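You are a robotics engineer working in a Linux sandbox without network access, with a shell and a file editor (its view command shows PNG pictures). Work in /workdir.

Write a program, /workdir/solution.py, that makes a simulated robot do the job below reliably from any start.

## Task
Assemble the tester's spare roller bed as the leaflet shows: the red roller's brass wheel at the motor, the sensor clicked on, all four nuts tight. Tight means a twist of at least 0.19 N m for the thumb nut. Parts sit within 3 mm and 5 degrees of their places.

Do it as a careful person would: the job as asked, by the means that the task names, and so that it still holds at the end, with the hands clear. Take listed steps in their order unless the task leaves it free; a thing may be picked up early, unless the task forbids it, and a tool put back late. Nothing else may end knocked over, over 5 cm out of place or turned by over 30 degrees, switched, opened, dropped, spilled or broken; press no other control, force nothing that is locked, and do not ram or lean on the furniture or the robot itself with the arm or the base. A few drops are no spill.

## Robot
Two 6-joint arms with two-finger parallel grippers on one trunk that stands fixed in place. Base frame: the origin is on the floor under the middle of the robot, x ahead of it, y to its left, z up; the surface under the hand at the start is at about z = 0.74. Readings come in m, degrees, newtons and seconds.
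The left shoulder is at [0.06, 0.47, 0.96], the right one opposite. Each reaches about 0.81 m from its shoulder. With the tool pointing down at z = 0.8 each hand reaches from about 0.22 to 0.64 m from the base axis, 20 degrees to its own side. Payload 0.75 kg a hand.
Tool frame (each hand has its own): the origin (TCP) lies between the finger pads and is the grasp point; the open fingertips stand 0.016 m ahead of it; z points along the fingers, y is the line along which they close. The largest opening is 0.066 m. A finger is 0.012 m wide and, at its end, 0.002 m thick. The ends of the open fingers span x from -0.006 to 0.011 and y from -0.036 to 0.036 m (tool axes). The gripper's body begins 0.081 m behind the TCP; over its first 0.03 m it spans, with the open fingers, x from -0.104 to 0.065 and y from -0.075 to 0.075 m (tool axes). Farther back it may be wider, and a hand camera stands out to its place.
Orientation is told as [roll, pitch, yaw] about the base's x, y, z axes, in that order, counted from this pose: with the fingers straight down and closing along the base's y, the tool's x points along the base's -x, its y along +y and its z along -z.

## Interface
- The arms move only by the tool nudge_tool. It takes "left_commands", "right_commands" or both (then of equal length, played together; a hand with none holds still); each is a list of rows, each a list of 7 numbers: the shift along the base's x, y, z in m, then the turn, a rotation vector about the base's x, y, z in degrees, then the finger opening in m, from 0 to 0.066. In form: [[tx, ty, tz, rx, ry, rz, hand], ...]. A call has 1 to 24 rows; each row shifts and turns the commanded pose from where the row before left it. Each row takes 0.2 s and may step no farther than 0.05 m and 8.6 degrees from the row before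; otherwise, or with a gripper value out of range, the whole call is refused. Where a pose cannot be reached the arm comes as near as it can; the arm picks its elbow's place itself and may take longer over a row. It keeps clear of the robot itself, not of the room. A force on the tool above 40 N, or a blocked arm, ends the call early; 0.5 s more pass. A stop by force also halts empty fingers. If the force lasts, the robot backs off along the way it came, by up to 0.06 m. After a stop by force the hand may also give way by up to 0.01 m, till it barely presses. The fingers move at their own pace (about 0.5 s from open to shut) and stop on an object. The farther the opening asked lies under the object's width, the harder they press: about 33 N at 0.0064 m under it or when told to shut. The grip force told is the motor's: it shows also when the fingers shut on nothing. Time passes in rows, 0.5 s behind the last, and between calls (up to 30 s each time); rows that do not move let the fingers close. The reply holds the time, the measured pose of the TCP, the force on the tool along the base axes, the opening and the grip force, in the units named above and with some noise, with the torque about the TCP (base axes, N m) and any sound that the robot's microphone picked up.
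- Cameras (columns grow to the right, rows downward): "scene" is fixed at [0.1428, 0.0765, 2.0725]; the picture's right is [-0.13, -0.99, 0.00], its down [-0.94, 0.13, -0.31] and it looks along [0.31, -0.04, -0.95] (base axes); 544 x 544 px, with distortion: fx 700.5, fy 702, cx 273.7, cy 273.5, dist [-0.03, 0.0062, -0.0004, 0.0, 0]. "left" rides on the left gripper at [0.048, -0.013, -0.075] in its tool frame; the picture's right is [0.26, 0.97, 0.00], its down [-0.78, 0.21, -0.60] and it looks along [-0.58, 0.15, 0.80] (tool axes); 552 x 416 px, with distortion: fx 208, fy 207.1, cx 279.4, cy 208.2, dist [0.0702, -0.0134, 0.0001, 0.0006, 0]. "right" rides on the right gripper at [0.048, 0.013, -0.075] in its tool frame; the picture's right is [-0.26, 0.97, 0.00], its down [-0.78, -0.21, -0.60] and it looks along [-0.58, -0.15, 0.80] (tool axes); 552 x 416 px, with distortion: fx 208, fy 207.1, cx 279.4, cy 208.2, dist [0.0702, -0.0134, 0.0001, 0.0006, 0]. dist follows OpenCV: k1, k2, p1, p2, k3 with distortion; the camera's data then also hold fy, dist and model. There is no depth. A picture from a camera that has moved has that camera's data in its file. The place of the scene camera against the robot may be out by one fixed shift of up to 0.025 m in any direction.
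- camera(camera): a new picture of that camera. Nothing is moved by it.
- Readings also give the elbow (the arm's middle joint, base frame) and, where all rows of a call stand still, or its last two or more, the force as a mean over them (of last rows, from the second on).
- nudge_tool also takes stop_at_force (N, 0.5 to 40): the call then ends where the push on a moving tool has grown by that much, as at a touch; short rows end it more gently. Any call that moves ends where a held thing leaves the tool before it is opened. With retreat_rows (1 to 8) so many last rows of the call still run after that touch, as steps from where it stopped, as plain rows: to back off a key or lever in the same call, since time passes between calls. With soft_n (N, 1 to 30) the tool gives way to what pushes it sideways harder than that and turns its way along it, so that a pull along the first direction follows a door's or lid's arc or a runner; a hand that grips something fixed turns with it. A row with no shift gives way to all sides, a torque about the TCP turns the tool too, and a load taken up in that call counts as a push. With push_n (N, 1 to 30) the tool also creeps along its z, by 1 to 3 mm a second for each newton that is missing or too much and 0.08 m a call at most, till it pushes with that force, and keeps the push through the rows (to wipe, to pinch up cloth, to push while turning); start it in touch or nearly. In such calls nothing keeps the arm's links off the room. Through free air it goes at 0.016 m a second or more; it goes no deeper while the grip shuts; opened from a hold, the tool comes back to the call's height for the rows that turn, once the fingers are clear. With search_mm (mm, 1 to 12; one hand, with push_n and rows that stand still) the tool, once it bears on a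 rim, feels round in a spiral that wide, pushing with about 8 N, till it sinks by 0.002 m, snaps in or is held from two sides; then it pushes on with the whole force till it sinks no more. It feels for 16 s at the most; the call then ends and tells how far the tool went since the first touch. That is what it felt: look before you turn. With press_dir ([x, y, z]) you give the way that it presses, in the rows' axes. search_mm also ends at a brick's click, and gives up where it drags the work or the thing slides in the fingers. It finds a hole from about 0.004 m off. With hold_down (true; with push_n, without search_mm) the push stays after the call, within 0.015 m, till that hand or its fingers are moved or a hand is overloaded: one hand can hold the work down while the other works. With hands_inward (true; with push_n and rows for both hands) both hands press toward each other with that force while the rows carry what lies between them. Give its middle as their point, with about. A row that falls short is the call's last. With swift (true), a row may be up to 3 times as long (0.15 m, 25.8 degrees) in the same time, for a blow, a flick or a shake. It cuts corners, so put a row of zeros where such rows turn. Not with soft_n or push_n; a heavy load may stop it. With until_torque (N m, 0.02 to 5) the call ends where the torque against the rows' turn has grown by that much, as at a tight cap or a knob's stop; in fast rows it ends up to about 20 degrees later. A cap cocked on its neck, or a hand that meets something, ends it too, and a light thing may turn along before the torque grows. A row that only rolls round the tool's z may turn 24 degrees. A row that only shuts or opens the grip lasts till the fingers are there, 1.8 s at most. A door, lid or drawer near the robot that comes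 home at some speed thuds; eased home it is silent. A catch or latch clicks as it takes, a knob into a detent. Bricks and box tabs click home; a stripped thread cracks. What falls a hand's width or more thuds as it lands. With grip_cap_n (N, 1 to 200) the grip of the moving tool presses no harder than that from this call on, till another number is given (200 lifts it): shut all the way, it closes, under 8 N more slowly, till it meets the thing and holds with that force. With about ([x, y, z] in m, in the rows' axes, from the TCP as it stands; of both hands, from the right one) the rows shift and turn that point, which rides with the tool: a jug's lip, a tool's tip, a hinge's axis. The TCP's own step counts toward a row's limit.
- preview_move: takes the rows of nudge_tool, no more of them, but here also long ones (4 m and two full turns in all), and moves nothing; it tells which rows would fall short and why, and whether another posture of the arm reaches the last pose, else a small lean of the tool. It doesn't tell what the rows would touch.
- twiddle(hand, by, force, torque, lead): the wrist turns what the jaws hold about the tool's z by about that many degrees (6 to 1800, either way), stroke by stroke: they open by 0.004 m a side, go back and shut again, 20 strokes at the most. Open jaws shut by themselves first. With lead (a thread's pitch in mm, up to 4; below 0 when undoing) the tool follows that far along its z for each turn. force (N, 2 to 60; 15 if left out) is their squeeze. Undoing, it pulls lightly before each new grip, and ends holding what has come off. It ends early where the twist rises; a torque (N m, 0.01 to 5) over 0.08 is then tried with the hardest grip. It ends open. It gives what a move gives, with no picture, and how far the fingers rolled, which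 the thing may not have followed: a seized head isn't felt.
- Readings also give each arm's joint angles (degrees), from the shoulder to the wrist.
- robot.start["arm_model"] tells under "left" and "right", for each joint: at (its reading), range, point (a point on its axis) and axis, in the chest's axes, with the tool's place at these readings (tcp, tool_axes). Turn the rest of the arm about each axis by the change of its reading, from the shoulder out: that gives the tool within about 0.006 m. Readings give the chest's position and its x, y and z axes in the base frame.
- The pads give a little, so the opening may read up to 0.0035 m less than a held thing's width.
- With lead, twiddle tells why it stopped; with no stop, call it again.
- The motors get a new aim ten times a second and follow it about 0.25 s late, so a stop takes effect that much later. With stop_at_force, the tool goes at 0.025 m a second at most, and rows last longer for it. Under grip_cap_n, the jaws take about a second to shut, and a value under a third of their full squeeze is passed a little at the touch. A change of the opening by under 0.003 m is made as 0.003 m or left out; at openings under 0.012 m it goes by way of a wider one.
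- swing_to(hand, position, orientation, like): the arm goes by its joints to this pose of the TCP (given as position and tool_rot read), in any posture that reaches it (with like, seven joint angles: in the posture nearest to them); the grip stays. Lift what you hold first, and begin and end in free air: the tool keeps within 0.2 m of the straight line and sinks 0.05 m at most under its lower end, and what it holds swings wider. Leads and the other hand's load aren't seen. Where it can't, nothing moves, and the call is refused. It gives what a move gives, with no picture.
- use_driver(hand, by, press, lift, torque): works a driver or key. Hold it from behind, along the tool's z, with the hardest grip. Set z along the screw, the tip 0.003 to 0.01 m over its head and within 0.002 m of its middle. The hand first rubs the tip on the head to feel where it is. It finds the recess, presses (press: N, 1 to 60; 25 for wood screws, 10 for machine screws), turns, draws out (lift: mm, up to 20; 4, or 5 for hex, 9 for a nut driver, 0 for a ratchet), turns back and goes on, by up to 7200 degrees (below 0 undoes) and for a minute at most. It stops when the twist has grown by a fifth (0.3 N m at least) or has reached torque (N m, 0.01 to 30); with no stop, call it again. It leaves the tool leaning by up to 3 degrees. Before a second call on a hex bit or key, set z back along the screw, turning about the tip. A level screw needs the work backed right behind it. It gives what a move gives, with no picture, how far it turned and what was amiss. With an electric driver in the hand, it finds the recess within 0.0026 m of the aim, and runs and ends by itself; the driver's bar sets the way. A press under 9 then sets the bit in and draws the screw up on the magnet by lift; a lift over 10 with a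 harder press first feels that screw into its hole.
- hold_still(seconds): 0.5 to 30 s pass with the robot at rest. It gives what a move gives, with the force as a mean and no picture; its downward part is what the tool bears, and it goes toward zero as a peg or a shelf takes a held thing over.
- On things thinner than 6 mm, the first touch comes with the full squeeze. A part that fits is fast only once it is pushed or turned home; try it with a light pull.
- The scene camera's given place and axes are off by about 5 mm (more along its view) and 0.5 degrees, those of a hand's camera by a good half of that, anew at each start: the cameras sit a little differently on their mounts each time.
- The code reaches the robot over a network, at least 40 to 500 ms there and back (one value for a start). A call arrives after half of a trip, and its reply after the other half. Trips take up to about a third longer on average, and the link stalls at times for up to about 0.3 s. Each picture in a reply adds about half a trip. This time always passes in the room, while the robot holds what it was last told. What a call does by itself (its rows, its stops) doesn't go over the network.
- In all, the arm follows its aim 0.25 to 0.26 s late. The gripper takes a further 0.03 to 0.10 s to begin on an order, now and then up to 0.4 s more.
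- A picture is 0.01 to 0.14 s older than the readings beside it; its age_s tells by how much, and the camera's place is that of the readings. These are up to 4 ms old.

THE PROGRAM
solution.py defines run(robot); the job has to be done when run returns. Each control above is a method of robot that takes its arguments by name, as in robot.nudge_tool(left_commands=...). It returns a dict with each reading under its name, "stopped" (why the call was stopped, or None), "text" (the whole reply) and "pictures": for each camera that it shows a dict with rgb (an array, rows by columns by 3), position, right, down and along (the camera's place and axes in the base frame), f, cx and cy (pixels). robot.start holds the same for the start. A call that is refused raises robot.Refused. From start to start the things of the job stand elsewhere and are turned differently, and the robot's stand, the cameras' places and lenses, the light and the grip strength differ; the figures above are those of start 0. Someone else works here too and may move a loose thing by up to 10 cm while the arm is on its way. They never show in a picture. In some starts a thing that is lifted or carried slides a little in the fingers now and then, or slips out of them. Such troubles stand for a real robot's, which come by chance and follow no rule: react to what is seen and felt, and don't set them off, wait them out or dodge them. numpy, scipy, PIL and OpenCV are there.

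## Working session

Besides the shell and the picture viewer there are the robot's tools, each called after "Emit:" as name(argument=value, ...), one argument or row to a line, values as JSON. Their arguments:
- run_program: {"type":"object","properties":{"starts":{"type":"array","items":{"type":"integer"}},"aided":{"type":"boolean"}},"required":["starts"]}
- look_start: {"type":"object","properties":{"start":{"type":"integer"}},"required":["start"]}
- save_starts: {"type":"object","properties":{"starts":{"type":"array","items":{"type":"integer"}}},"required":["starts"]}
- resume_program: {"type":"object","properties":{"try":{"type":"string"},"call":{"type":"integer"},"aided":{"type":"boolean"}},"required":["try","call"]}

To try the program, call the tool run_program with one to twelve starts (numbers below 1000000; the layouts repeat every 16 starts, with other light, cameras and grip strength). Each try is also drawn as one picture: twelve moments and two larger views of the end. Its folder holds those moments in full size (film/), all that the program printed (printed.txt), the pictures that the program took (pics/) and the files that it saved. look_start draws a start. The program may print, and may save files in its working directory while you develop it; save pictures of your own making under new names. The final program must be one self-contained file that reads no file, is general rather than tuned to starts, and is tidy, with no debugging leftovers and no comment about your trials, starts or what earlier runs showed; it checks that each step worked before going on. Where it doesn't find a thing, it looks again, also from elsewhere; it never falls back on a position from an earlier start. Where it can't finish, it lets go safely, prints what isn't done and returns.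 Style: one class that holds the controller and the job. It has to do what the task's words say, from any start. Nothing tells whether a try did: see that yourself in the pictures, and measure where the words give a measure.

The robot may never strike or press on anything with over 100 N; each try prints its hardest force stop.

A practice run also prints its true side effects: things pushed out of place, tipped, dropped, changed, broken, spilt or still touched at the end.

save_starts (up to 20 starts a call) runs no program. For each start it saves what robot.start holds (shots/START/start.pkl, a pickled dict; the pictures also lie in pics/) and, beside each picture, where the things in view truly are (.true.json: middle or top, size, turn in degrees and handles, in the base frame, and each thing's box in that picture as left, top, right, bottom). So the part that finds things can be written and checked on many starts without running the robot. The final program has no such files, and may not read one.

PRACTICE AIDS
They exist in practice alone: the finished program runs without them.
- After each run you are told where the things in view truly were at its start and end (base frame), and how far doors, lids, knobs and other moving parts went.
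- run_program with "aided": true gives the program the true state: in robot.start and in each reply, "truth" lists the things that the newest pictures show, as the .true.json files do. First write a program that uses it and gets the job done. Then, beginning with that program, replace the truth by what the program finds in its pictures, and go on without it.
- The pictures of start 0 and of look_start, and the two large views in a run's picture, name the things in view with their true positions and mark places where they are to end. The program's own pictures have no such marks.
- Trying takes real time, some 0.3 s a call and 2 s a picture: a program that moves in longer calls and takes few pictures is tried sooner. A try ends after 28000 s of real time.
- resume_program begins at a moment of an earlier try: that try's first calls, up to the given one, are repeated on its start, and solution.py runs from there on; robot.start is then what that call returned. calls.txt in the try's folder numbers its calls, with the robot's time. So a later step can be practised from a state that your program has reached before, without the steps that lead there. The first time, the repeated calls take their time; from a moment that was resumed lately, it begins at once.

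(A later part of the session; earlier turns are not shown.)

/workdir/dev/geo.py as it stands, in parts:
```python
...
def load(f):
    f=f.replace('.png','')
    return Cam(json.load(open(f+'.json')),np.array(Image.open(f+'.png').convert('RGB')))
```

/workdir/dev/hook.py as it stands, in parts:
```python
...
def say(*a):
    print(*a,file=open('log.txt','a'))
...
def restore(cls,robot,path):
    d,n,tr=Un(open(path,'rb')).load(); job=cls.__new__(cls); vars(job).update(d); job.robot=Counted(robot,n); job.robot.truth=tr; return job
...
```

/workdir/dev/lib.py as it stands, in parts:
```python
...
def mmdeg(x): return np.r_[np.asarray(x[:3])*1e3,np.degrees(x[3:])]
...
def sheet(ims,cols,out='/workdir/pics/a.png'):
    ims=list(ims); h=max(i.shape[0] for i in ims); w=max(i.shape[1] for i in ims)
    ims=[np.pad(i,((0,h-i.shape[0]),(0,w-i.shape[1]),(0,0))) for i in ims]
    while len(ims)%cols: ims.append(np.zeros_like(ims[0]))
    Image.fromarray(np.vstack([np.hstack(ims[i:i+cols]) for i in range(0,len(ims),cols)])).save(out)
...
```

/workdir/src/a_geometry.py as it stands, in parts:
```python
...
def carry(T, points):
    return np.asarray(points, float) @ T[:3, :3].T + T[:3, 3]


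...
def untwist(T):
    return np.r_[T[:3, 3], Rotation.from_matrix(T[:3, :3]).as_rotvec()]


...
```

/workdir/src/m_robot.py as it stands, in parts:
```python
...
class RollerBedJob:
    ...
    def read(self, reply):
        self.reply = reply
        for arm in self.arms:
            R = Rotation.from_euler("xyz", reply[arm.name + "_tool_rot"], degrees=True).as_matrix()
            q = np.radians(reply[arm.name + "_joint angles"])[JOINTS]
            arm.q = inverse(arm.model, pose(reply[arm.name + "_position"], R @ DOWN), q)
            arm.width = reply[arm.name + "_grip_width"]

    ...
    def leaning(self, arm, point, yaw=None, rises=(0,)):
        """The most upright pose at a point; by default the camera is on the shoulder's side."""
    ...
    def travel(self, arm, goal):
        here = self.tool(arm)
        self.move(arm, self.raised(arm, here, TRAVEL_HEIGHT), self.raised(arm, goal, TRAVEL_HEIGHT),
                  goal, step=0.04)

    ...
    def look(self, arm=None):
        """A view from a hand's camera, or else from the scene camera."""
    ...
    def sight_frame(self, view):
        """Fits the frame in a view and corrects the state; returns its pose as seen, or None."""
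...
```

```bash
cd /workdir; cat src/m_robot.py
```

```text
JOINTS = [0, 1, 3, 4, 5, 6]
JOINT_RANGE = np.radians([[-165, -95, 10, -100, -95, -168], [165, 62, 170, 100, 118, 168]])
FRICTION_LEAD = 0.9 * np.radians([0.2, 0.83, 0.45, 0.13, 0.26, 0.22])
STIFFNESS = np.array([43, 265, 227, 10.4, 37, 10.4])
WRIST_BEHIND_TOOL, WRIST_REACH = 0.2, 0.59
GRIPPER_BODY = [(x, y * s, -0.09) for x, y in ((0.065, 0.075), (-0.065, 0.075), (-0.104, 0.04))
                for s in (-1, 1)]
TRUNK_FRONT = 0.133
WIDE_OPEN = 0.066
TRAVEL_HEIGHT = TABLE + 0.12
SCENE, BED = slice(18, 24), slice(24, 27)


class Setback(Exception):
    """A step did not work out."""


class RollerBedJob:
    def __init__(self, robot):
        self.robot = robot
        self.left, self.right = self.arms = self.new_arm("left", 1), self.new_arm("right", -1)
        self.read(robot.start)
        for arm in self.arms:
            reading = forward(arm.model, arm.q)[0]
            arm.aim = inverse(arm.model, pose(reading[:3, 3], DOWN), arm.q)
            arm.mount = inv(reading) @ make_view(robot.start["pictures"][arm.name]).T
            arm.told_mount = arm.mount
        # Per arm six joint offsets and a shift, the scene camera's error, the frame's x, y, yaw.
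        self.state = np.zeros(27)
        arm_doubt = np.r_[np.radians([1, 1, 1, 2.5, 2.5, 2.5]), [4 * MM] * 3]
        scene_doubt = np.r_[[15 * MM] * 3, np.radians([0.5] * 3)]
        self.doubt = np.diag(np.r_[arm_doubt, arm_doubt, scene_doubt, 1, 1, 1] ** 2)
        self.frame = frame_shape()
        self.parts, self.trays, self.fitted = [], [], []

    def new_arm(self, name, side):
        told, chest = self.robot.start["arm_model"][name], self.robot.start["chest position"]
        model = Record(zero=np.radians(told["at"])[JOINTS], axes=unit(np.array(told["axis"]))[JOINTS],
                       points=np.add(told["point"], chest)[JOINTS],
                       home=pose(np.add(told["tcp"], chest), squared_up(told["tool_axes"])))
        first = 0 if side > 0 else 9
        return Record(name=name, side=side, model=model, shoulder=model.points[1], sag=np.zeros(6),
                      offsets=slice(first, first + 6), shift=slice(first + 6, first + 9),
                      opening=WIDE_OPEN, held=None)

    # Where the hands truly are

    def read(self, reply):
        self.reply = reply
        for arm in self.arms:
            R = Rotation.from_euler("xyz", reply[arm.name + "_tool_rot"], degrees=True).as_matrix()
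            q = np.radians(reply[arm.name + "_joint angles"])[JOINTS]
            arm.q = inverse(arm.model, pose(reply[arm.name + "_position"], R @ DOWN), q)
            arm.width = reply[arm.name + "_grip_width"]

    def tool(self, arm, q=None, state=None):
        q, state = arm.q if q is None else q, self.state if state is None else state
        return pose(state[arm.shift]) @ forward(arm.model, q + state[arm.offsets])[0]

    def joints_for(self, arm, goal, q=None):
        offsets = self.state[arm.offsets]
        if q is None:
            waist = heading(carry(goal, (0, 0, -WRIST_BEHIND_TOOL)) - arm.shoulder)
            wrist = arm.side * wrap(heading(-goal[:3, 0]) - waist)
            q = np.array([-arm.side * waist, 0.25, 1.35, 0, 1.55, wrist])
        return inverse(arm.model, pose(-self.state[arm.shift]) @ goal, q + offsets) - offsets

    def reaches(self, arm, goal, rises=(0,)):
        """Whether the tool can take this pose, raised by each of these heights."""
        for rise in rises:
            T = pose(UP * rise) @ goal
            wrist = carry(T, (0, 0, -WRIST_BEHIND_TOOL)) - self.state[arm.shift]
            if np.linalg.norm(wrist - arm.shoulder) > WRIST_REACH:
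                return False
        q = self.joints_for(arm, goal)
        body = carry(forward(arm.model, q)[0], GRIPPER_BODY)
        return body[:, 0].min() > TRUNK_FRONT and np.all((JOINT_RANGE[0] < q) & (q < JOINT_RANGE[1]))

    def awkwardness(self, arm, goal, rises):
        if not self.reaches(arm, goal, rises):
            return np.inf
        return 10 * (1 + goal[2, 2]) + 0.1 * self.joints_for(arm, goal)[5] ** 2

    def leaning(self, arm, point, yaw=None, rises=(0,)):
        """The most upright pose at a point; by default the camera is on the shoulder's side."""
        outward = heading(point - arm.shoulder)
        upright = yawed(outward if yaw is None else yaw) @ DOWN
        for lean in np.radians(np.arange(0, 60, 2)):
            goal = pose(point, turn(yawed(outward) @ (0, -lean, 0)) @ upright)
            if self.reaches(arm, goal, rises):
                return goal
        raise Setback("a place is out of reach")

    # Moving

    def send(self, aims, **options):
        """Plays joint aims, given by arm name; False if something stopped the hands."""
        arms = [arm for arm in self.arms if arm.name in aims]
        steps = []
        for arm in arms:
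            poses = [forward(arm.model, q)[0] for q in (arm.aim, *aims[arm.name])]
            steps.append([gap(A, B) for A, B in zip(poses, poses[1:])])
            arm.aim = aims[arm.name][-1]
        steps = np.array(steps)
        lengths = np.linalg.norm(steps.reshape(len(arms), -1, 2, 3), axis=3) / (0.048, 0.147)
        pieces = lengths.max((0, 2)).astype(int) + 1
        steps = np.repeat(steps / pieces[:, None], pieces, axis=1)
        steps[..., 3:] = np.degrees(steps[..., 3:])
        for first in range(0, steps.shape[1], 24):
            rows = {arm.name + "_commands": [[*row, arm.opening] for row in own.tolist()]
                    for arm, own in zip(arms, steps[:, first:first + 24])}
            self.read(self.robot.nudge_tool(**rows, **options))
            if self.reply["stopped"]:
                for arm in arms:
                    arm.aim = arm.q
                return False
        return True

    def route(self, arm, goal, q, step, count=1):
        """Joint angles along the straight way from q to the goal."""
        start, end = self.tool(arm, q)[:3, 3], self.joints_for(arm, goal)
        line = goal[:3, 3] - start
        count = max(count, int(max(np.linalg.norm(line) / step, np.abs(end - q).max() / 0.12)) + 1)
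        path = []
        for t in np.arange(1, count + 1) / count:
            blend = q + t * (end - q)
            T = pose(start + t * line, self.tool(arm, blend)[:3, :3])
            path.append(self.joints_for(arm, T, blend))
        return path

    def aims_along(self, arm, path):
        """Aims that lead each joint through its friction and make up for its sag."""
        way = np.clip(np.diff([arm.q, *path], axis=0) * len(path) / np.radians(0.12), -1, 1)
        lead = way * FRICTION_LEAD
        return np.array([arm.q + lead[0], *(path + lead), path[-1] + lead[-1], path[-1]]) + arm.sag

    def move(self, arm, *goals, step=0.03, free=True):
        """Takes the tool through the goals; a move in free air also shows how the arm sags."""
        path = [arm.q]
        for goal in goals:
            path += self.route(arm, goal, path[-1], step)
        if not self.send({arm.name: self.aims_along(arm, path[1:])}):
            raise Setback("the hand met something")
        if free:
            arm.sag = arm.sag + (path[-1] - arm.q) * (0.4 if len(path) < 5 else 0.7)

    def press(self, arm, *newtons):
        """Bears straight down with each of these forces in turn, from where the tool is."""
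        give = -forward(arm.model, arm.q)[1][2] / STIFFNESS
        if not self.send({arm.name: arm.q + arm.sag + np.outer(newtons, give)}):
            raise Setback("the hand met something")

    def settle(self, arm, goal, within=1.5 * MM, tries=5):
        """Repeats a move until the tool rests close to the goal."""
        for _ in range(tries):
            error = gap(self.tool(arm), goal)
            if np.linalg.norm(error * (1, 1, 0.5, 0.03, 0.03, 0.03)) < within:
                return
            self.move(arm, goal)

    def raised(self, arm, T, height):
        """The pose lifted to at least this height, and drawn in as far as the reach demands."""
        T = pose(UP * max(0, height - T[2, 3])) @ T
        inward = unit((arm.shoulder - T[:3, 3]) * (1, 1, 0))
        for distance in np.arange(0, 0.1, 0.004):
            if self.reaches(arm, pose(distance * inward) @ T):
                return pose(distance * inward) @ T
        return T

    def travel(self, arm, goal):
        here = self.tool(arm)
        self.move(arm, self.raised(arm, here, TRAVEL_HEIGHT), self.raised(arm, goal, TRAVEL_HEIGHT),
                  goal, step=0.04)

    def park(self, arm):
        self.travel(arm, self.leaning(arm, np.array([0.3, 0.48 * arm.side, 1.0])))

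    def grip(self, arm, opening, **options):
        arm.opening = opening
        rows = {arm.name + "_commands": [[0, 0, 0, 0, 0, 0, opening]] * 3}
        self.read(self.robot.nudge_tool(**rows, **options))

    # Seeing

    def look(self, arm=None):
        """A view from a hand's camera, or else from the scene camera."""
        name = arm.name if arm else "scene"
        view = make_view(self.robot.camera(camera=name)["pictures"][name])
        view.arm, view.told = arm, view.T
        if arm:
            view.q = arm.q = inverse(arm.model, view.told @ inv(arm.told_mount), arm.q)
            cover(view, finger_shape(arm.width), inv(arm.mount))
        view.T = self.eye(view, self.state)
        return view

    def eye(self, view, state):
        if view.arm:
            return self.tool(view.arm, view.q, state) @ view.arm.mount
        return pose(state[SCENE][:3]) @ view.told @ pose(R=turn(state[SCENE][3:]))

    def bed(self, state=None):
        x, y, yaw = (self.state if state is None else state)[BED]
        return pose((x, y, PLATE_TOP), yawed(yaw))

    def find_fingers(self, arm):
        """Learns from the open fingers in its picture how the camera sits on the hand."""
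        view = make_view(self.robot.camera(camera=arm.name)["pictures"][arm.name])
        fit = search(view, finger_shape(arm.width), inv(arm.told_mount), spread(3, 0.3))
        if fit.score > 0.65:
            arm.mount = inv(fit.T)
        return fit.score > 0.65

    def foresee(self, view, state):
        """The frame's pose in the view, how it depends on the state, and what the state misses."""
        T = inv(self.eye(view, state)) @ self.bed(state)
        slopes = [untwist(inv(T) @ inv(self.eye(view, x)) @ self.bed(x)) * 1e5
                  for x in state + 1e-5 * np.eye(len(state))]
        return T, np.transpose(slopes), spread(0.7, 0.2, about=inv(T))

    def sight_frame(self, view):
        """Fits the frame in a view and corrects the state; returns its pose as seen, or None."""
        T, H, noise = self.foresee(view, self.state)
        others = [(part.kind.shape, part.seat) for part in self.fitted]
        if view.arm and view.arm.held:
            held = view.arm.held
            others.append((held.kind.shape, inv(T) @ inv(view.arm.mount) @ held.in_hand))
        fit = search(view, self.frame, T, H @ self.doubt @ H.T + noise, others)
        if fit.score < 0.45 or fit.support < 40:
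            return None
        noise = noise + np.linalg.inv(fit.information + np.eye(6))
        state = self.state
        for _ in range(3):
            T, H, _ = self.foresee(view, state)
            gain = self.doubt @ H.T @ np.linalg.inv(H @ self.doubt @ H.T + noise)
            state = self.state + gain @ (untwist(inv(T) @ fit.T) + H @ (state - self.state))
        self.state, self.doubt = state, self.doubt - gain @ H @ self.doubt
        view.T = self.eye(view, state)
        return view.T @ fit.T

    def loosen_frame(self, mm, degrees):
        self.doubt[BED, BED] += np.diag([mm * MM, mm * MM, np.radians(degrees)]) ** 2
```

```bash
cd /workdir; cat src/n_pull.py src/o_handle.py; cat solution.py; cat dev/hook.py dev/lib.py
```

```text
    # Pulling the frame within reach

    def study_frame(self, arm):
        """Looks at the frame from three sides, which shows how the arm's readings are off."""
        seen = 0
        for height, swing in ((0.16, 0), (0.12, 0.8), (0.1, -0.8)):
            middle = self.bed()[:3, 3]
            outward = heading(middle - arm.shoulder)
            point = middle + yawed(outward + swing / 2) @ (-0.07, 0, height)
            self.travel(arm, self.leaning(arm, point, outward + swing))
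            seen += self.sight_frame(self.look(arm)) is not None
        self.park(arm)
        if seen < 2:
            raise Setback("the frame isn't where it was seen")

    def obstacles(self, but=None):
        things = [thing for thing in self.trays + self.parts if thing is not but]
        return np.vstack([carry(thing.T, thing.kind.shape.points) for thing in things] + [UP])

    def unhandiness(self, spots):
        """How far (mm) the places on the frame are out of easy reach, for rows of x, y, yaw."""
        def placed(points):
            flat = np.array(points)[:, :2] @ (1, 1j)
            return (spots[:, :2] @ (1, 1j))[:, None] + np.exp(1j * spots[:, 2:]) * flat

        def beyond(arm, points, reach):
            return (abs(placed(points) - arm.shoulder[:2] @ (1, 1j)) - reach).clip(0) / MM

        left, right = (beyond(arm, STUDS, 0.575) for arm in self.arms)
        near = (0.245 - placed(STUDS).real).clip(0) / MM
        bars = beyond(self.right, STUDS * (0, 1, 1), 0.575)
        rollers = beyond(self.left, [(x * MM, 0) for x in NOTCHES], 0.585)
        middle = beyond(self.right, [(0, 0)], 0.575)
        return (np.c_[near, np.minimum(left, right), middle].sum(1)
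                + 0.15 * bars.sum(1) + 0.08 * rollers.sum(1) + 0.02 * right.sum(1))

    def best_spot(self):
        """Where to pull the frame along a clear straight way, and what that gains."""
        here = self.state[BED]
        square = here[2] - wrap(here[2], np.pi / 2)
        spots = np.array(list(product(np.arange(0.3, 0.42, 0.01), np.arange(-0.08, 0.07, 0.005),
                                      square + np.radians([-6, 0, 6]))))
        points = self.obstacles()[:, :2] @ (1, 1j)
        points = points[abs(points - (here[:2] @ (1, 1j) + 0.35) / 2) < 0.32]
        cost = self.unhandiness(spots)
        for t in np.arange(0.125, 1.1, 0.125):
            way = here + t * (spots - here)
            local = (points - (way[:, :2] @ (1, 1j))[:, None]) * np.exp(-1j * way[:, 2:]) - 0.0185j
            outside = np.maximum(abs(local.real) - 0.114, abs(local.imag) - 0.0956)
            cost += 0.3 * (10 - outside.min(1, initial=1) / MM).clip(0)
        return spots[cost.argmin()], self.unhandiness(here[None])[0] - cost.min()

    def take_frame(self):
        """Each hand grips one of the two nearest rail ends; returns the grips."""
        bed = self.bed()
        teeth = sorted(STUDS * (0.945, 1, 0.32), key=lambda tooth: carry(bed, tooth)[0])[:2]
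        teeth = np.array(sorted(teeth, key=lambda tooth: -carry(bed, tooth)[1]))
        width = 0.016 if teeth[0, 1] == teeth[1, 1] else 0.0345
        if teeth[:, 1].min() > 0:
            teeth[:, 0] = teeth[:, 0].clip(-0.05)  # clear of the motor
        across, grips = np.degrees(heading(teeth[0] - teeth[1])), []
        for arm, tooth in zip(self.arms, teeth):
            options = [pose(tooth) @ grip_at(-2, across + 90 * (arm.side - 1), lean)
                       for lean in range(22, 46, 2)]
            grip = next((G for G in options if self.reaches(arm, bed @ G, (0, 0.04))), None)
            if grip is None:
                raise Setback("the frame is out of reach")
            arm.opening = width + 0.011
            self.travel(arm, pose(UP * 0.045) @ bed @ grip)
            goal = self.see_frame(arm) @ grip
            self.settle(arm, pose(UP * 0.025) @ goal)
            self.move(arm, goal, step=0.015)
            self.settle(arm, goal, within=2.5 * MM)
            grips.append(grip)
        for arm in self.arms:
            self.grip(arm, 0)
        if any(abs(arm.width - width) > 3 * MM for arm in self.arms):
            raise Setback("the frame isn't in the fingers")
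        return grips

    def pull_frame(self, spot):
        start, openings = self.state[BED].copy(), None
        grips = self.take_frame()
        held = [inv(self.bed()) @ self.tool(arm) for arm in self.arms]
        widths = [arm.width for arm in self.arms]
        way = unit((spot - start) * (1, 1, 0))
        change = spot + 0.012 * way - start
        shares = np.r_[0, np.linspace(0, 1, int(np.linalg.norm(change[:2]) / 0.025) + 4)]
        aims = {}
        for arm, grip in zip(self.arms, held):
            goals = [pose((x, y, PLATE_TOP), yawed(yaw)) @ grip
                     for x, y, yaw in start + np.outer(shares, change)]
            aims[arm.name] = np.array([self.joints_for(arm, goal) for goal in goals]) + arm.sag
            # The waist is the softest joint: it has to lead for the pull to be straight.
            sideways = np.cross(unit(goals[0][:3, 3] - arm.shoulder), way)[2]
            aims[arm.name][:, 0] -= arm.side * np.radians(5) * sideways
        self.send(aims)
        self.send({arm.name: np.array([arm.q + arm.sag]) for arm in self.arms})
        ends = [carry(self.tool(arm), (0, 0, 0.016)) for arm in self.arms]
        teeth = [carry(grip, (0, 0, 0.016)) for grip in held]
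        yaw = heading(ends[0] - ends[1]) - heading(teeth[0] - teeth[1])
        middle = np.mean(ends, 0) - yawed(yaw) @ np.mean(teeth, 0)
        self.state[BED] = middle[0], middle[1], yaw
        self.loosen_frame(8, 3)
        for arm, width in zip(self.arms, widths):
            self.grip(arm, width + 0.011)
        for arm in self.arms:
            self.park(arm)

    def see_frame(self, arm):
        bed = self.sight_frame(self.look(arm))
        if bed is None:
            raise Setback("the frame isn't where it was seen")
        return bed

    # Picking up and putting down

    def sight_part(self, view, part, mm, tilt):
        """Fits a part near its known pose, which is updated if the part shows."""
        near = [other for other in self.parts
                if other is not part and np.linalg.norm((other.T - part.T)[:3, 3]) < 0.12]
        others = [(other.kind.shape, inv(part.T) @ other.T) for other in near]
        fit = search(view, part.kind.shape, inv(view.T) @ part.T, spread(mm, tilt), others)
        found = fit.score > 0.45 and fit.support > 10
        if found:
            part.T = view.T @ fit.T
        return found

    def sight_held(self, view):
        arm, part = view.arm, view.arm.held
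        doubt = spread((2, 0.3, 2), (1.5, 3, 1), about=inv(part.in_hand) @ pose((0, 0, 0.01)))
        fit = search(view, part.kind.shape, inv(arm.mount) @ part.in_hand, doubt)
        if fit.score < 0.45:
            raise Setback(f"the {part.kind.name} isn't in the hand")
        part.in_hand = arm.mount @ fit.T

    def crowding(self, goal, opening, obstacles):
        """How much nearer than 6 mm the open fingers would come to something."""
        x, y, z = carry(inv(goal), obstacles).T / MM
        half = opening / MM / 2
        outside = np.max([abs(x - 2) - 10, half - abs(y), abs(y) - half - 9 + 0.43 * z, z - 17], 0)
        return max(0, 6 - outside.min())

    def best_seat(self, arm, seats, grip, rise):
        """Among equal seats on the frame, the handiest for this grip, and its cost."""
        costs = [self.awkwardness(arm, self.bed() @ seat @ grip, (0, rise)) for seat in seats]
        return seats[np.argmin(costs)], min(costs)

    def choose_grip(self, arm, part, seats, rise):
        obstacles, kind, costs = self.obstacles(but=part), part.kind, []
        for grip in kind.grips:
            cost = self.awkwardness(arm, part.T @ grip, (0, 0.03))
            if cost < np.inf:
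                cost += self.crowding(part.T @ grip, width_in(kind.shape, grip) + kind.gape, obstacles)
                cost += self.best_seat(arm, seats, grip, rise)[1]
            costs.append(cost)
        return kind.grips[np.argmin(costs)] if min(costs) < np.inf else None

    def pick(self, arm, part, grip):
        kind = part.kind
        width = width_in(kind.shape, grip)
        arm.opening = WIDE_OPEN
        self.travel(arm, self.raised(arm, part.T @ grip, part.T[2, 3] + 0.075))
        if not self.sight_part(self.look(arm), part, (6, 6, 3), kind.tilt):
            raise Setback(f"the {kind.name} isn't where it was seen")
        arm.opening = width + kind.gape
        self.move(arm, part.T @ grip @ pose((0, 0, -0.03)))
        if not self.sight_part(self.look(arm), part, 1.5, np.minimum(kind.tilt, 2)):
            raise Setback(f"the {kind.name} isn't where it was seen")
        goal = part.T @ grip
        self.move(arm, goal, step=0.015)
        self.settle(arm, goal, within=1.2 * MM)
        self.grip(arm, 0)
        say('width',arm.width,width)
        if abs(arm.width - width) > 3 * MM:
            raise Setback(f"the {kind.name} wasn't gripped")
        part.in_hand = inv(self.tool(arm)) @ part.T
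        part.in_hand[1, 3] = 0
        arm.held = part
        self.move(arm, self.raised(arm, self.tool(arm), goal[2, 3] + 0.04), step=0.015)
        self.sight_held(self.look(arm))

    def aim_at(self, arm, seat):
        """Looks at the held part and the frame; returns the tool's pose that seats the part."""
        view = self.look(arm)
        self.sight_held(view)
        bed = self.sight_frame(view)
        if bed is None:
            raise Setback("the frame isn't where it was seen")
        return bed @ seat @ inv(arm.held.in_hand)

    def lower_into(self, arm, seat, clearance, within):
        """Lines the held part up just over its seat and lowers it; returns the height it rests at."""
        goal = self.aim_at(arm, seat)
        self.settle(arm, pose(UP * clearance) @ goal, within=3 * MM)
        goal = self.aim_at(arm, seat)
        self.settle(arm, pose(UP * clearance) @ goal, within)
        say('  over',mmdeg(gap(pose(UP*clearance)@goal,self.tool(arm))))
        self.move(arm, pose(UP * -3 * MM) @ goal, step=0.005, free=False)
        say('  down',mmdeg(gap(goal,self.tool(arm))),self.reply[arm.name+'_force'])
        return gap(goal, self.tool(arm))[2]

    def let_go(self, arm):
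        part, arm.held = arm.held, None
        self.press(arm, 0)
        here = self.tool(arm)
        part.T = here @ part.in_hand
        self.grip(arm, arm.width + 0.008)
        self.move(arm, self.raised(arm, here @ pose((0, 0, -0.03)), 0), step=0.01)
exec(open('/workdir/dev/hook.py').read())
def fetch(j,a,part,seat,rise):
    seats=[seat@s for s in part.kind.alike]
    g=j.choose_grip(a,part,seats,rise); say(part.kind.name,'grip',mmdeg(untwist(g@pose(R=DOWN))) if g is not None else None)
    for k in range(3):
        try: j.pick(a,part,g); break
        except Setback as e: say('SETBACK',e); a.held=None
    say('in hand',mmdeg(untwist(g@part.in_hand)))
    seat=j.best_seat(a,seats,g,rise)[0]; say('seat',mmdeg(untwist(seat)))
    j.travel(a,j.raised(a,j.bed()@seat@inv(part.in_hand),j.bed()[2,3]+0.085))
    return seat
def run(robot):
    global JOB
    JOB=j=restore(RollerBedJob,robot,'/workdir/runs/018_start2/ck_sensor.pkl')
    a=j.left
    for part,x in zip(sorted([p for p in j.parts if 'roller' in p.kind.name],key=lambda p:p.kind is IDLE_ROLLER),NOTCHES):
        part.seat=fetch(j,a,part,pose((x*MM,0,AXLE_Z*MM)),0.03)
        j.lower_into(a,part.seat,0.02,1.2*MM); j.let_go(a); j.fitted.append(part)
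    j.park(a); tell_truth(j)
    checkpoint(j,'rollers')
    a=j.right
    for part,y in zip(sorted([p for p in j.parts if p.kind is BAR],key=lambda p:p.T[0,3]),(RAIL_Y,-RAIL_Y)):
        part.seat=fetch(j,a,part,pose((0,y*MM,(RAIL_TOP+11.6)*MM)),0.03)
        checkpoint(j,'bar%d'%y)
        j.lower_into(a,part.seat,0.024,0.7*MM); j.let_go(a); j.fitted.append(part)
    j.park(a); tell_truth(j)
    checkpoint(j,'bars')
exec(open('/workdir/dev/lib.py').read())
LOG=[]
def say(*a):
    print(*a,file=open('log.txt','a'))
class Counted:
    def __init__(s,robot,n=0): s._r=robot; s.n=n; s.start=robot.start; s.Refused=robot.Refused; s.truth={}; s.last=None
    def __getattr__(s,k):
        f=getattr(s._r,k)
        def g(**kw):
            r=f(**kw); s.n+=1; s.last=r
            if r.get('truth'): s.truth=r['truth']
            if r.get('stopped'): say(s.n,'STOPPED',r['stopped'])
            for l in r.get('text','').splitlines():
                if k!='camera' and not l.startswith(('time','left_','right_','chest','left joints','right joints','stopped')): say(s.n,'TEXT',l[:300])
            return r
        return g
_search=search
def search(view,shape,guess,doubt,others=(),**k):
    t=time.time(); fit=_search(view,shape,guess,doubt,others,**k)
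    n=JOB.robot.n if 'JOB' in globals() else 0
    i=len(LOG); LOG.append(1)
    say(n,'fit%d'%i,getattr(shape,'name',len(shape.points)),'score %.2f sup %.0f'%(fit.score,fit.support),mmdeg(untwist(inv(guess)@fit.T)),'%.1fs'%(time.time()-t))
    os.makedirs('fits',exist_ok=True)
    pickle.dump((Record(**{k:v for k,v in vars(view).items() if k not in('image','arm')}),shape,guess,doubt,list(others),fit),open('fits/%03d.pkl'%i,'wb'))
    return fit
def truth_pose(o):
    T=pose(o['centre'],yawed(np.radians(o['yaw']))); n=o['name']
    if 'frame' in n: T=T@pose((0,-0.0185,0)); T[2,3]=PLATE_TOP
    up={'clamp tray':0.006,'roller tray':0.0085,'speed sensor':0.0117,'thumb nut':0.0075,'clamp bar':0.0058}.get(n,0)
    return T@pose((0,-0.008*(n=='drive roller'),up))
KINDS={'speed sensor':SENSOR,'drive roller':DRIVE_ROLLER,'idle roller':IDLE_ROLLER,'clamp bar':BAR,'thumb nut':NUT,'clamp tray':CLAMP_TRAY,'roller tray':ROLLER_TRAY}
for _k in KINDS.values(): _k.shape.name=_k.name
class Pk(pickle.Pickler):
    def persistent_id(s,o):
        for n,k in KINDS.items():
            if o is k: return n
class Un(pickle.Unpickler):
    def persistent_load(s,n): return KINDS[n]
def checkpoint(job,name):
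    r=job.robot; d=dict(vars(job)); d.pop('robot'); Pk(open('ck_%s.pkl'%name,'wb')).dump((d,r.n,r.truth)); say(r.n,'CHECKPOINT',name)
def restore(cls,robot,path):
    d,n,tr=Un(open(path,'rb')).load(); job=cls.__new__(cls); vars(job).update(d); job.robot=Counted(robot,n); job.robot.truth=tr; return job
def aided_survey(j):
    v=j.look(); tr=j.robot.truth
    F=[truth_pose(o) for o in tr if 'frame' in o['name']][0]
    j.state[BED]=F[0,3],F[1,3],heading(F[:3,0]); j.doubt[BED,BED]=np.diag([0.02,0.02,0.03])**2
    j.sight_frame(v)
    th=[Record(kind=KINDS[o['name']],T=truth_pose(o)) for o in tr if o['name'] in KINDS]
    j.parts=[t for t in th if 'tray' not in t.kind.name]; j.trays=[t for t in th if 'tray' in t.kind.name]
def tell_truth(j,names=None):
    j.look(); tr=j.robot.truth; F=[truth_pose(o) for o in tr if 'frame' in o['name']][0]
    for o in tr:
        if o['name'] in KINDS and 'tray' not in o['name']:
            p=carry(inv(F),o['centre'])*1e3
            if abs(p[0])<130 and abs(p[1])<100: say('   TRUE',o['name'],p,'yaw %.0f'%wrap(o['yaw']-np.degrees(heading(F[:3,0])),360),'tilt',o['tilt'],{k:v for k,v in o.items() if k not in('name','centre','size','yaw','tilt','box','foot_top_z')})
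import glob,pickle,json,time,sys,os
from PIL import Image
SOURCE=''.join(open(_f).read() for _f in sorted(glob.glob('/workdir/src/[a-z]_*.py')))
import linecache; linecache.cache['all.py']=(len(SOURCE),None,SOURCE.splitlines(True),'all.py')
exec(compile(SOURCE,'all.py','exec'))
np.set_printoptions(precision=2,suppress=True,linewidth=200)
def mmdeg(x): return np.r_[np.asarray(x[:3])*1e3,np.degrees(x[3:])]
def overlay(view,items,scale=2,mask=True,gamma=0.75):
    im=(np.clip(view.rgb/230,0,1)**gamma*255).astype(np.uint8)
    im=cv2.resize(im,None,fx=scale,fy=scale,interpolation=cv2.INTER_CUBIC)
    if mask:
        m=cv2.resize(view.free.astype(np.uint8),None,fx=scale,fy=scale,interpolation=cv2.INTER_NEAREST)
        im[cv2.morphologyEx(m,cv2.MORPH_GRADIENT,np.ones((2,2),np.uint8))>0]=(255,255,0)
    for it in items:
        shape,T,col=it[:3]; others=it[3] if len(it)>3 else ()
        for p in in_picture(view,T,*visible_edges(shape,T,others))[1]:
            cv2.circle(im,tuple(np.rint(((p+.5)*scale-.5)*16).astype(int)),int(8*scale),col,-1,cv2.LINE_AA,4)
    return im
def sheet(ims,cols,out='/workdir/pics/a.png'):
    ims=list(ims); h=max(i.shape[0] for i in ims); w=max(i.shape[1] for i in ims)
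    ims=[np.pad(i,((0,h-i.shape[0]),(0,w-i.shape[1]),(0,0))) for i in ims]
    while len(ims)%cols: ims.append(np.zeros_like(ims[0]))
    Image.fromarray(np.vstack([np.hstack(ims[i:i+cols]) for i in range(0,len(ims),cols)])).save(out)
def load_picture(path):
    d=json.load(open(path[:-4]+'.json')); d['rgb']=np.array(Image.open(path).convert('RGB')); return d
```

```bash
cd /workdir; cat runs/019_start2/log.txt | cut -c1-200; cat dev/showfits.py dev/zoom.py; ls runs/019_start2 start0 start0/pics shots/0
```

```text
red roller grip [ 0.  6.  8.  0.  0. 90.]
70 fit0 red roller score 0.77 sup 130 [ 5.08 -0.26 -0.23  0.57 -0.   -0.68] 0.5s
72 fit1 red roller score 0.77 sup 124 [ 0.53 -0.57 -0.7   0.35  0.   -0.07] 0.4s
width 0.0192 0.01975376681190274
77 fit2 red roller score 0.79 sup 103 [ 0.09 -0.12  0.5  -0.43  0.04 -0.07] 0.4s
in hand [ 0.09  0.41 -0.61 -0.22  0.07 -0.09]
seat [-67.    0.   18.7   0.    0.    0. ]
79 fit3 red roller score 0.79 sup 102 [ 0.02 -0.02 -1.1  -0.9   0.01  0.05] 0.3s
79 fit4 2060 score 0.67 sup 211 [-0.06 -0.37  0.66 -0.03 -0.14  0.01] 0.6s
81 fit5 red roller score 0.78 sup 102 [-0.01 -0.02 -0.07  0.06 -0.   -0.01] 0.3s
81 fit6 2060 score 0.62 sup 148 [ 0.14 -0.54  0.91 -0.11 -0.07 -0.07] 0.6s
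  over [ 0.06 -0.38  0.82 -0.12  0.04  0.18]
  down [-0.33 -0.8   2.78 -0.29 -0.14 -0.45] [-4.9, 7.2, 2.6]
idle roller grip [ 0.  0.  8.  0.  0. 90.]
89 fit7 idle roller score 0.71 sup 103 [ 4.19  0.72 -0.23  0.4   0.   -0.67] 0.4s
91 fit8 idle roller score 0.72 sup 94 [ 0.74 -0.   -0.23  0.89  0.   -0.21] 0.3s
width 0.019 0.01975376681190274
94 STOPPED stopped in row 6 (left hand): the held thing left the tool; the commanded pose is now the measured one
SETBACK the hand met something
96 fit9 idle roller score 0.71 sup 91 [ 1.49 -2.82  0.24  0.32  0.    0.19] 0.3s
98 fit10 idle roller score 0.65 sup 94 [ 0.53 -0.42 -0.45 -0.39  0.   -0.14] 0.3s
width 0.019 0.01975376681190274
102 fit11 idle roller score 0.75 sup 82 [ 0.08  0.25 -0.08 -0.36  0.08 -0.01] 0.3s
in hand [ 0.08 -0.16  0.43 -0.72  0.25 -0.01]
seat [-33.    0.   18.7   0.    0.    0. ]
104 fit12 idle roller score 0.72 sup 78 [ 0.04  0.08  0.23  0.17  0.05 -0.02] 0.3s
104 fit13 2060 score 0.62 sup 237 [ 0.16 -0.21  0.97  0.06 -0.01  0.01] 0.6s
106 fit14 idle roller score 0.61 sup 66 [ 0.04 -0.05  0.46 -0.31  0.04 -0.09] 0.3s
106 fit15 2060 score 0.66 sup 208 [ 0.13 -0.31  0.46 -0.   -0.04 -0.02] 0.6s
  over [ 0.78  0.38  1.43  0.27 -0.    0.05]
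  down [ 0.59 -0.86  6.75 -0.22 -0.18 -0.18] [-7.3, 12.3, 12.3]
idle roller grip [ 0.  0.  8.  0.  0. 90.]
112 fit16 idle roller score 0.68 sup 99 [ 4.72  0.6  -0.25  0.39  0.   -0.63] 0.4s
114 fit17 idle roller score 0.68 sup 98 [ 0.36 -0.56 -0.51  0.37  0.   -0.25] 0.4s
width 0.019 0.01975376681190274
123 fit18 idle roller score 0.73 sup 71 [ 0.17 -0.19 -0.32 -0.    0.16 -0.56] 0.3s
in hand [ 0.17  0.27  0.02  0.08  0.13 -0.64]
seat [33.   0.  18.7  0.   0.   0. ]
125 fit19 idle roller score 0.71 sup 70 [ 0.08  0.04  0.41  0.13  0.07 -0.  ] 0.2s
125 fit20 2060 score 0.65 sup 253 [-0.03  0.14  0.65 -0.15 -0.13  0.11] 0.6s
127 fit21 idle roller score 0.68 sup 69 [ 0.03  0.01  0.18 -0.36  0.02  0.06] 0.3s
127 fit22 2060 score 0.69 sup 190 [-0.12 -0.39  0.39 -0.13 -0.14 -0.  ] 0.6s
  over [ 0.17  0.05 -1.16  0.09 -0.23 -0.28]
  down [ 1.12 -0.44  6.44 -0.28 -0.39 -0.12] [-4.5, 7.7, 8.1]
idle roller grip [ 0.  0.  8.  0.  0. 90.]
134 fit23 idle roller score 0.70 sup 96 [ 5.25 -0.11 -0.34  0.81 -0.   -0.64] 0.4s
136 fit24 idle roller score 0.67 sup 93 [ 0.22 -0.64 -0.83  0.43 -0.   -0.27] 0.3s
width 0.019 0.01975376681190274
140 fit25 idle roller score 0.74 sup 82 [ 0.13 -0.07 -0.34 -0.03  0.06 -0.13] 0.3s
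in hand [ 0.13  0.72 -1.27  0.04  0.15 -0.21]
seat [67.   0.  18.7  0.   0.   0. ]
142 fit26 idle roller score 0.69 sup 76 [ 0.01  0.03  0.27 -0.24  0.    0.03] 0.3s
142 fit27 2060 score 0.63 sup 265 [-0.05 -0.21  0.49 -0.15 -0.13  0.11] 0.6s
144 fit28 idle roller score 0.63 sup 69 [ 0.06 -0.05  0.11 -0.04  0.02 -0.11] 0.3s
144 fit29 2060 score 0.62 sup 180 [-0.35 -0.63  0.15 -0.13 -0.12  0.09] 0.6s
  over [-0.52  0.65 -1.43  0.12  0.08  0.14]
  down [-1.75 -0.78  2.55 -0.15 -0.27 -0.19] [-7.0, 15.4, -0.7]
   TRUE drive roller [-66.59   9.55  19.  ] yaw 0 tilt 7 {}
   TRUE idle roller [-32.21   2.31  25.  ] yaw 5 tilt 38 {}
   TRUE idle roller [33.28  2.32 25.  ] yaw -1 tilt 9 {}
   TRUE idle roller [67.15 -0.83 19.  ] yaw 0 tilt 7 {}
   TRUE speed sensor [-0.21  0.39 12.  ] yaw 0 tilt 0 {}
155 CHECKPOINT rollers
clamp bar grip [  1.67  -0.     7.04   9.42  -0.   179.75]
158 fit30 clamp bar score 0.96 sup 144 [ 3.95 -1.73 -1.66 -0.29 -0.44 -0.77] 0.4s
160 fit31 clamp bar score 0.91 sup 141 [ 0.09 -0.62  0.75  1.56 -0.27 -0.11] 0.4s
width 0.0154 0.01600000000000001
165 fit32 clamp bar score 0.73 sup 79 [ 1.18  0.19 -0.28 -0.44  0.43  0.16] 0.3s
in hand [ 0.85  0.18 -1.68 -0.41  0.54  0.02]
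seat [ 0.  61.  38.6  0.   0.   0. ]
166 CHECKPOINT bar61
167 fit33 clamp bar score 0.82 sup 92 [-0.55  0.15 -0.44 -0.58  0.04 -0.13] 0.3s
167 fit34 2060 score 0.67 sup 140 [-1.07  1.65 -0.53  0.08  0.15 -0.05] 0.6s
169 fit35 clamp bar score 0.83 sup 96 [-0.35  0.04 -0.16 -0.48  0.1  -0.  ] 0.3s
169 fit36 2060 score 0.65 sup 134 [-0.58  1.47  0.26  0.11  0.11 -0.06] 0.6s
  over [ 1.1   0.56  2.63  0.17 -0.11 -0.  ]
  down [ 2.34  3.17 18.27  1.52 -1.   -0.04] [-4.7, -7.5, 10.9]
clamp bar grip [  0.    0.    6.5   0.    0.  180. ]
180 fit37 clamp bar score 0.97 sup 149 [ 4.8  -1.56 -1.45  0.7  -0.35 -0.74] 0.5s
182 fit38 clamp bar score 0.93 sup 142 [ 0.11 -0.3   1.04  1.33 -0.23 -0.12] 0.4s
width 0.0154 0.01600000000000001
187 fit39 clamp bar score 0.73 sup 84 [ 1.18  0.2  -1.06 -0.35  0.72  0.04] 0.3s
in hand [ 0.61  0.2  -1.24 -0.35  0.94  0.21]
seat [  0.  -61.   38.6   0.    0.    0. ]
188 CHECKPOINT bar-61
189 fit40 clamp bar score 0.84 sup 101 [-0.96  0.14 -0.39 -0.84 -0.14 -0.12] 0.3s
189 fit41 2060 score 0.61 sup 126 [-0.05  1.27  0.04  0.25  0.06 -0.07] 0.6s
191 fit42 clamp bar score 0.84 sup 102 [-0.15  0.06 -0.13 -0.85  0.04  0.04] 0.3s
191 fit43 2060 score 0.68 sup 113 [-0.02  1.02  0.07  0.19  0.05 -0.04] 0.4s
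  over [-0.13 -0.22 -0.54  0.05  0.02  0.06]
  down [-1.02  0.09 -0.    0.4  -0.11 -0.13] [-2.3, -3.3, -2.7]
   TRUE drive roller [-66.59   9.55  19.  ] yaw 0 tilt 7 {}
   TRUE idle roller [-32.21   2.31  25.  ] yaw 5 tilt 38 {}
   TRUE idle roller [33.28  2.32 25.  ] yaw -1 tilt 10 {}
   TRUE idle roller [67.15 -0.83 19.  ] yaw 0 tilt 7 {}
   TRUE clamp bar [ 1.46 87.84 25.  ] yaw -1 tilt 163 {}
   TRUE clamp bar [  1.17 -62.24  33.  ] yaw 0 tilt 2 {}
   TRUE speed sensor [-0.21  0.39 12.  ] yaw 0 tilt 0 {}
200 CHECKPOINT bars
exec(open('/workdir/dev/lib.py').read())
run=sys.argv[1]; ims=[]; sc=float(os.environ.get('S',1.2))
for i in sys.argv[2:]:
    v,shape,guess,doubt,others,fit=pickle.load(open('%s/fits/%03d.pkl'%(run,int(i)),'rb'))
    z=int(os.environ.get('Z',0))
    im=overlay(v,([(shape,guess,(0,90,255),others)] if os.environ.get('G') else [])+[(shape,fit.T,(255,0,0),others)],z or 2)
    if z:
        c=project(v,carry(fit.T,(0,0,0))); w=280//z*z; c=np.clip((c*z).astype(int),w,np.array(im.shape[1::-1])-w); im=im[c[1]-w:c[1]+w,c[0]-w:c[0]+w].copy()
    else: im=cv2.resize(im,None,fx=sc/2,fy=sc/2,interpolation=cv2.INTER_AREA)
    cv2.putText(im,'%s %.2f %.0f'%(i,fit.score,fit.support),(4,16),0,.6,(255,0,255),2); ims.append(im)
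sheet(ims,int(os.environ.get('C',3)))
exec(open('/workdir/dev/lib.py').read())
run=sys.argv[1]; ims=[]
for spec in sys.argv[2:]:
    ids,box=spec.split(':'); x0,y0,x1,y1=map(int,box.split(',')); items=[]; z=int(os.environ.get('Z',5))
    for i,col in zip(ids.split('+'),((255,0,0),(0,200,0))):
        v,shape,guess,doubt,others,fit=pickle.load(open('%s/fits/%03d.pkl'%(run,int(i)),'rb')); items.append((shape,fit.T,col,others))
    im=cv2.resize(v.rgb,None,fx=z,fy=z,interpolation=cv2.INTER_CUBIC)
    for shape,T,col,others in items:
        for p in in_picture(v,T,*visible_edges(shape,T,others))[1]: cv2.circle(im,tuple(np.rint(((p+.5)*z-.5)*16).astype(int)),32,col,-1,cv2.LINE_AA,4)
    ims.append(im[y0*z:y1*z,x0*z:x1*z])
sheet(ims,int(os.environ.get('C',1)))
runs/019_start2:
calls.txt
ck_bar-61.pkl
ck_bar61.pkl
ck_bars.pkl
ck_rollers.pkl
film
film.png
fits
log.txt
pics
printed.txt
solution.py

shots/0:
pics
start.pkl

start0:
pics

start0/pics:
000_left.json
000_left.png
000_right.json
000_right.png
000_scene.json
000_scene.png
```

View /workdir/start0/pics/000_scene.png

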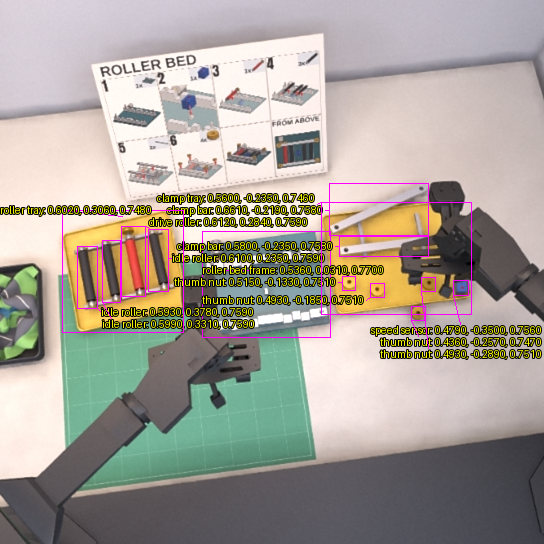

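```bash
cd /workdir; python3 - <<'E'
import json,glob
for o in json.load(open(glob.glob('shots/2/pics/*scene.true.json')[0])).get('things',[]) if isinstance(json.load(open(glob.glob('shots/2/pics/*scene.true.json')[0])),dict) else json.load(open(glob.glob('shots/2/pics/*scene.true.json')[0])):
    print({k:v for k,v in o.items() if k!='box'})
E
cat > solution.py <<'E'
exec(open('/workdir/dev/hook.py').read())
def run(robot):
    global JOB
    JOB=j=restore(RollerBedJob,robot,'/workdir/runs/019_start2/ck_rollers.pkl')
    a=j.left; a.opening=WIDE_OPEN
    say(mmdeg(untwist(j.bed())))
    out=[]
    for (x,y,z,yaw) in [(-33,-55,60,0),(33,-55,60,0),(67,-55,60,0),(-67,-55,60,180),(33,-55,60,180),(33,55,60,180),(67,55,60,180),(-67,60,60,180),(0,0,60,90),(0,0,90,180)]:
        p=carry(j.bed(),np.array([x,y,z])*MM)
        try:
            j.travel(a,j.leaning(a,p,j.state[BED][2]+np.radians(yaw)))
        except Setback as e: say(e); continue
        v=j.look(a); j.sight_frame(v)
E
```

```text
{'name': 'roller bed frame', 'centre': [0.43, 0.048, 0.77], 'size': [0.23, 0.193, 0.06], 'yaw': -103.0, 'tilt': 0, 'foot_top_z': [0.74, 0.8]}
{'name': 'drive roller', 'centre': [0.549, 0.302, 0.759], 'size': [0.025, 0.144, 0.025], 'yaw': -82.0, 'tilt': 7, 'foot_top_z': [0.745, 0.773]}
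{'name': 'idle roller', 'centre': [0.528, 0.396, 0.759], 'size': [0.02, 0.128, 0.02], 'yaw': -82.0, 'tilt': 7, 'foot_top_z': [0.748, 0.77]}
{'name': 'idle roller', 'centre': [0.535, 0.349, 0.759], 'size': [0.02, 0.128, 0.02], 'yaw': -82.0, 'tilt': 7, 'foot_top_z': [0.748, 0.77]}
{'name': 'idle roller', 'centre': [0.548, 0.254, 0.759], 'size': [0.02, 0.128, 0.02], 'yaw': -82.0, 'tilt': 7, 'foot_top_z': [0.748, 0.77]}
{'name': 'clamp bar', 'centre': [0.53, -0.235, 0.758], 'size': [0.22, 0.016, 0.012], 'yaw': -90.0, 'tilt': 0, 'foot_top_z': [0.752, 0.764]}
{'name': 'clamp bar', 'centre': [0.58, -0.235, 0.758], 'size': [0.22, 0.016, 0.012], 'yaw': -90.0, 'tilt': 0, 'foot_top_z': [0.752, 0.764]}
{'name': 'speed sensor', 'centre': [0.455, -0.335, 0.756], 'size': [0.02, 0.03, 0.024], 'yaw': -90.0, 'tilt': 0, 'foot_top_z': [0.744, 0.768]}
{'name': 'thumb nut', 'centre': [0.465, -0.133, 0.751], 'size': [0.026, 0.026, 0.015], 'yaw': 90.0, 'tilt': 0, 'foot_top_z': [0.744, 0.759]}
{'name': 'thumb nut', 'centre': [0.443, -0.185, 0.751], 'size': [0.026, 0.026, 0.015], 'yaw': 90.0, 'tilt': 0, 'foot_top_z': [0.744, 0.759]}
{'name': 'thumb nut', 'centre': [0.467, -0.268, 0.751], 'size': [0.026, 0.026, 0.015], 'yaw': 48.0, 'tilt': 0, 'foot_top_z': [0.744, 0.759]}
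{'name': 'thumb nut', 'centre': [0.303, -0.337, 0.747], 'size': [0.026, 0.026, 0.015], 'yaw': -54.0, 'tilt': 0, 'foot_top_z': [0.74, 0.755]}
{'name': 'clamp tray', 'centre': [0.51, -0.235, 0.746], 'size': [0.27, 0.21, 0.012], 'yaw': -90.0, 'tilt': 0, 'foot_top_z': [0.74, 0.752]}
{'name': 'roller tray', 'centre': [0.538, 0.324, 0.748], 'size': [0.22, 0.21, 0.017], 'yaw': -82.0, 'tilt': 0, 'foot_top_z': [0.74, 0.757]}
```

Emit:
resume_program(
  try="019_start2",
  call=155,
  aided=true,
)

```text
start 2: the program ran to its end; ended at 396 s after 21 calls; force stops 0; side effects: none; picture: runs/020_start2/film.png
truly, at the start (base frame, m): roller bed frame middle [0.43, 0.048, 0.77], turned -103.0 degrees; drive roller middle [0.549, 0.302, 0.759], turned -82.0 degrees; idle roller middle [0.528, 0.396, 0.759], turned -82.0 degrees; idle roller middle [0.535, 0.349, 0.759], turned -82.0 degrees; idle roller middle [0.548, 0.254, 0.759], turned -82.0 degrees; clamp bar middle [0.53, -0.235, 0.758], turned -90.0 degrees; clamp bar middle [0.58, -0.235, 0.758], turned -90.0 degrees; speed sensor middle [0.455, -0.335, 0.756], turned -90.0 degrees; thumb nut middle [0.465, -0.133, 0.751], turned 90.0 degrees; thumb nut middle [0.443, -0.185, 0.751], turned 90.0 degrees; thumb nut middle [0.467, -0.268, 0.751], turned 48.0 degrees; thumb nut middle [0.303, -0.337, 0.747], turned -54.0 degrees; clamp tray middle [0.51, -0.235, 0.746], turned -90.0 degrees; roller tray middle [0.538, 0.324, 0.748], turned -82.0 degrees
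truly, at the end (base frame, m): roller bed frame middle [0.335, 0.028, 0.77], turned -83.0 degrees; drive roller middle [0.318, 0.094, 0.772], turned -83.0 degrees; idle roller middle [0.316, 0.059, 0.778], turned -84.0 degrees; idle roller middle [0.324, -0.007, 0.778], turned -84.0 degrees; idle roller middle [0.326, -0.041, 0.772], turned -83.0 degrees; clamp bar middle [0.53, -0.235, 0.758], turned -90.0 degrees; clamp bar middle [0.58, -0.235, 0.758], turned -90.0 degrees; speed sensor middle [0.317, 0.026, 0.765], turned -83.0 degrees; thumb nut middle [0.465, -0.133, 0.751], turned 90.0 degrees; thumb nut middle [0.443, -0.185, 0.751], turned 90.0 degrees; thumb nut middle [0.467, -0.268, 0.751], turned 48.0 degrees; thumb nut middle [0.303, -0.337, 0.747], turned -54.0 degrees; clamp tray middle [0.51, -0.235, 0.746], turned -90.0 degrees; roller tray middle [0.538, 0.324, 0.748], turned -82.0 degrees
```

```bash
cd /workdir; R=$(ls -d runs/* | tail -1); echo $R; cat $R/log.txt; ls $R/pics | tail -24
```

```text
runs/020_start2
[315.63  20.8  753.     0.     0.   -83.85]
157 fit0 2060 score 0.67 sup 411 [ 0.09 -0.    0.72 -0.06  0.01 -0.08] 0.7s
159 fit1 2060 score 0.74 sup 305 [-0.07  0.1   0.62 -0.1   0.05 -0.03] 0.7s
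161 fit2 2060 score 0.72 sup 263 [-0.33 -0.14  0.48 -0.07  0.06  0.  ] 0.6s
164 fit3 2060 score 0.63 sup 241 [ 1.41 -0.07  0.66  0.02 -0.11 -0.03] 0.7s
166 fit4 2060 score 0.66 sup 385 [ 0.83 -0.15  0.21 -0.1  -0.19 -0.03] 0.6s
168 fit5 2060 score 0.76 sup 527 [ 0.19  0.47 -0.75  0.13 -0.29  0.08] 0.7s
170 fit6 2060 score 0.67 sup 503 [ 0.2   0.31 -0.47 -0.05 -0.    0.09] 0.6s
172 fit7 2060 score 0.69 sup 288 [ 0.2   0.42 -0.21 -0.1  -0.02 -0.06] 0.6s
174 fit8 2060 score 0.64 sup 334 [ 0.08 -0.42  0.06 -0.1  -0.04  0.02] 0.6s
176 fit9 2060 score 0.70 sup 364 [ 0.74  0.66 -0.07  0.   -0.12 -0.01] 0.6s
194_scene.json
194_scene.png
196_left.json
196_left.png
198_left.json
198_left.png
200_left.json
200_left.png
204_left.json
204_left.png
206_left.json
206_left.png
208_left.json
208_left.png
210_left.json
210_left.png
213_left.json
213_left.png
215_left.json
215_left.png
217_left.json
217_left.png
```

```bash
cd /workdir; python3 - <<'E'
exec(open('/workdir/dev/lib.py').read())
fs=sorted(glob.glob('runs/020_start2/pics/*left.png'))[-10:]
sheet([np.array(Image.open(f).convert('RGB')) for f in fs[:9]],3)
E
```

```text
(no output)
```

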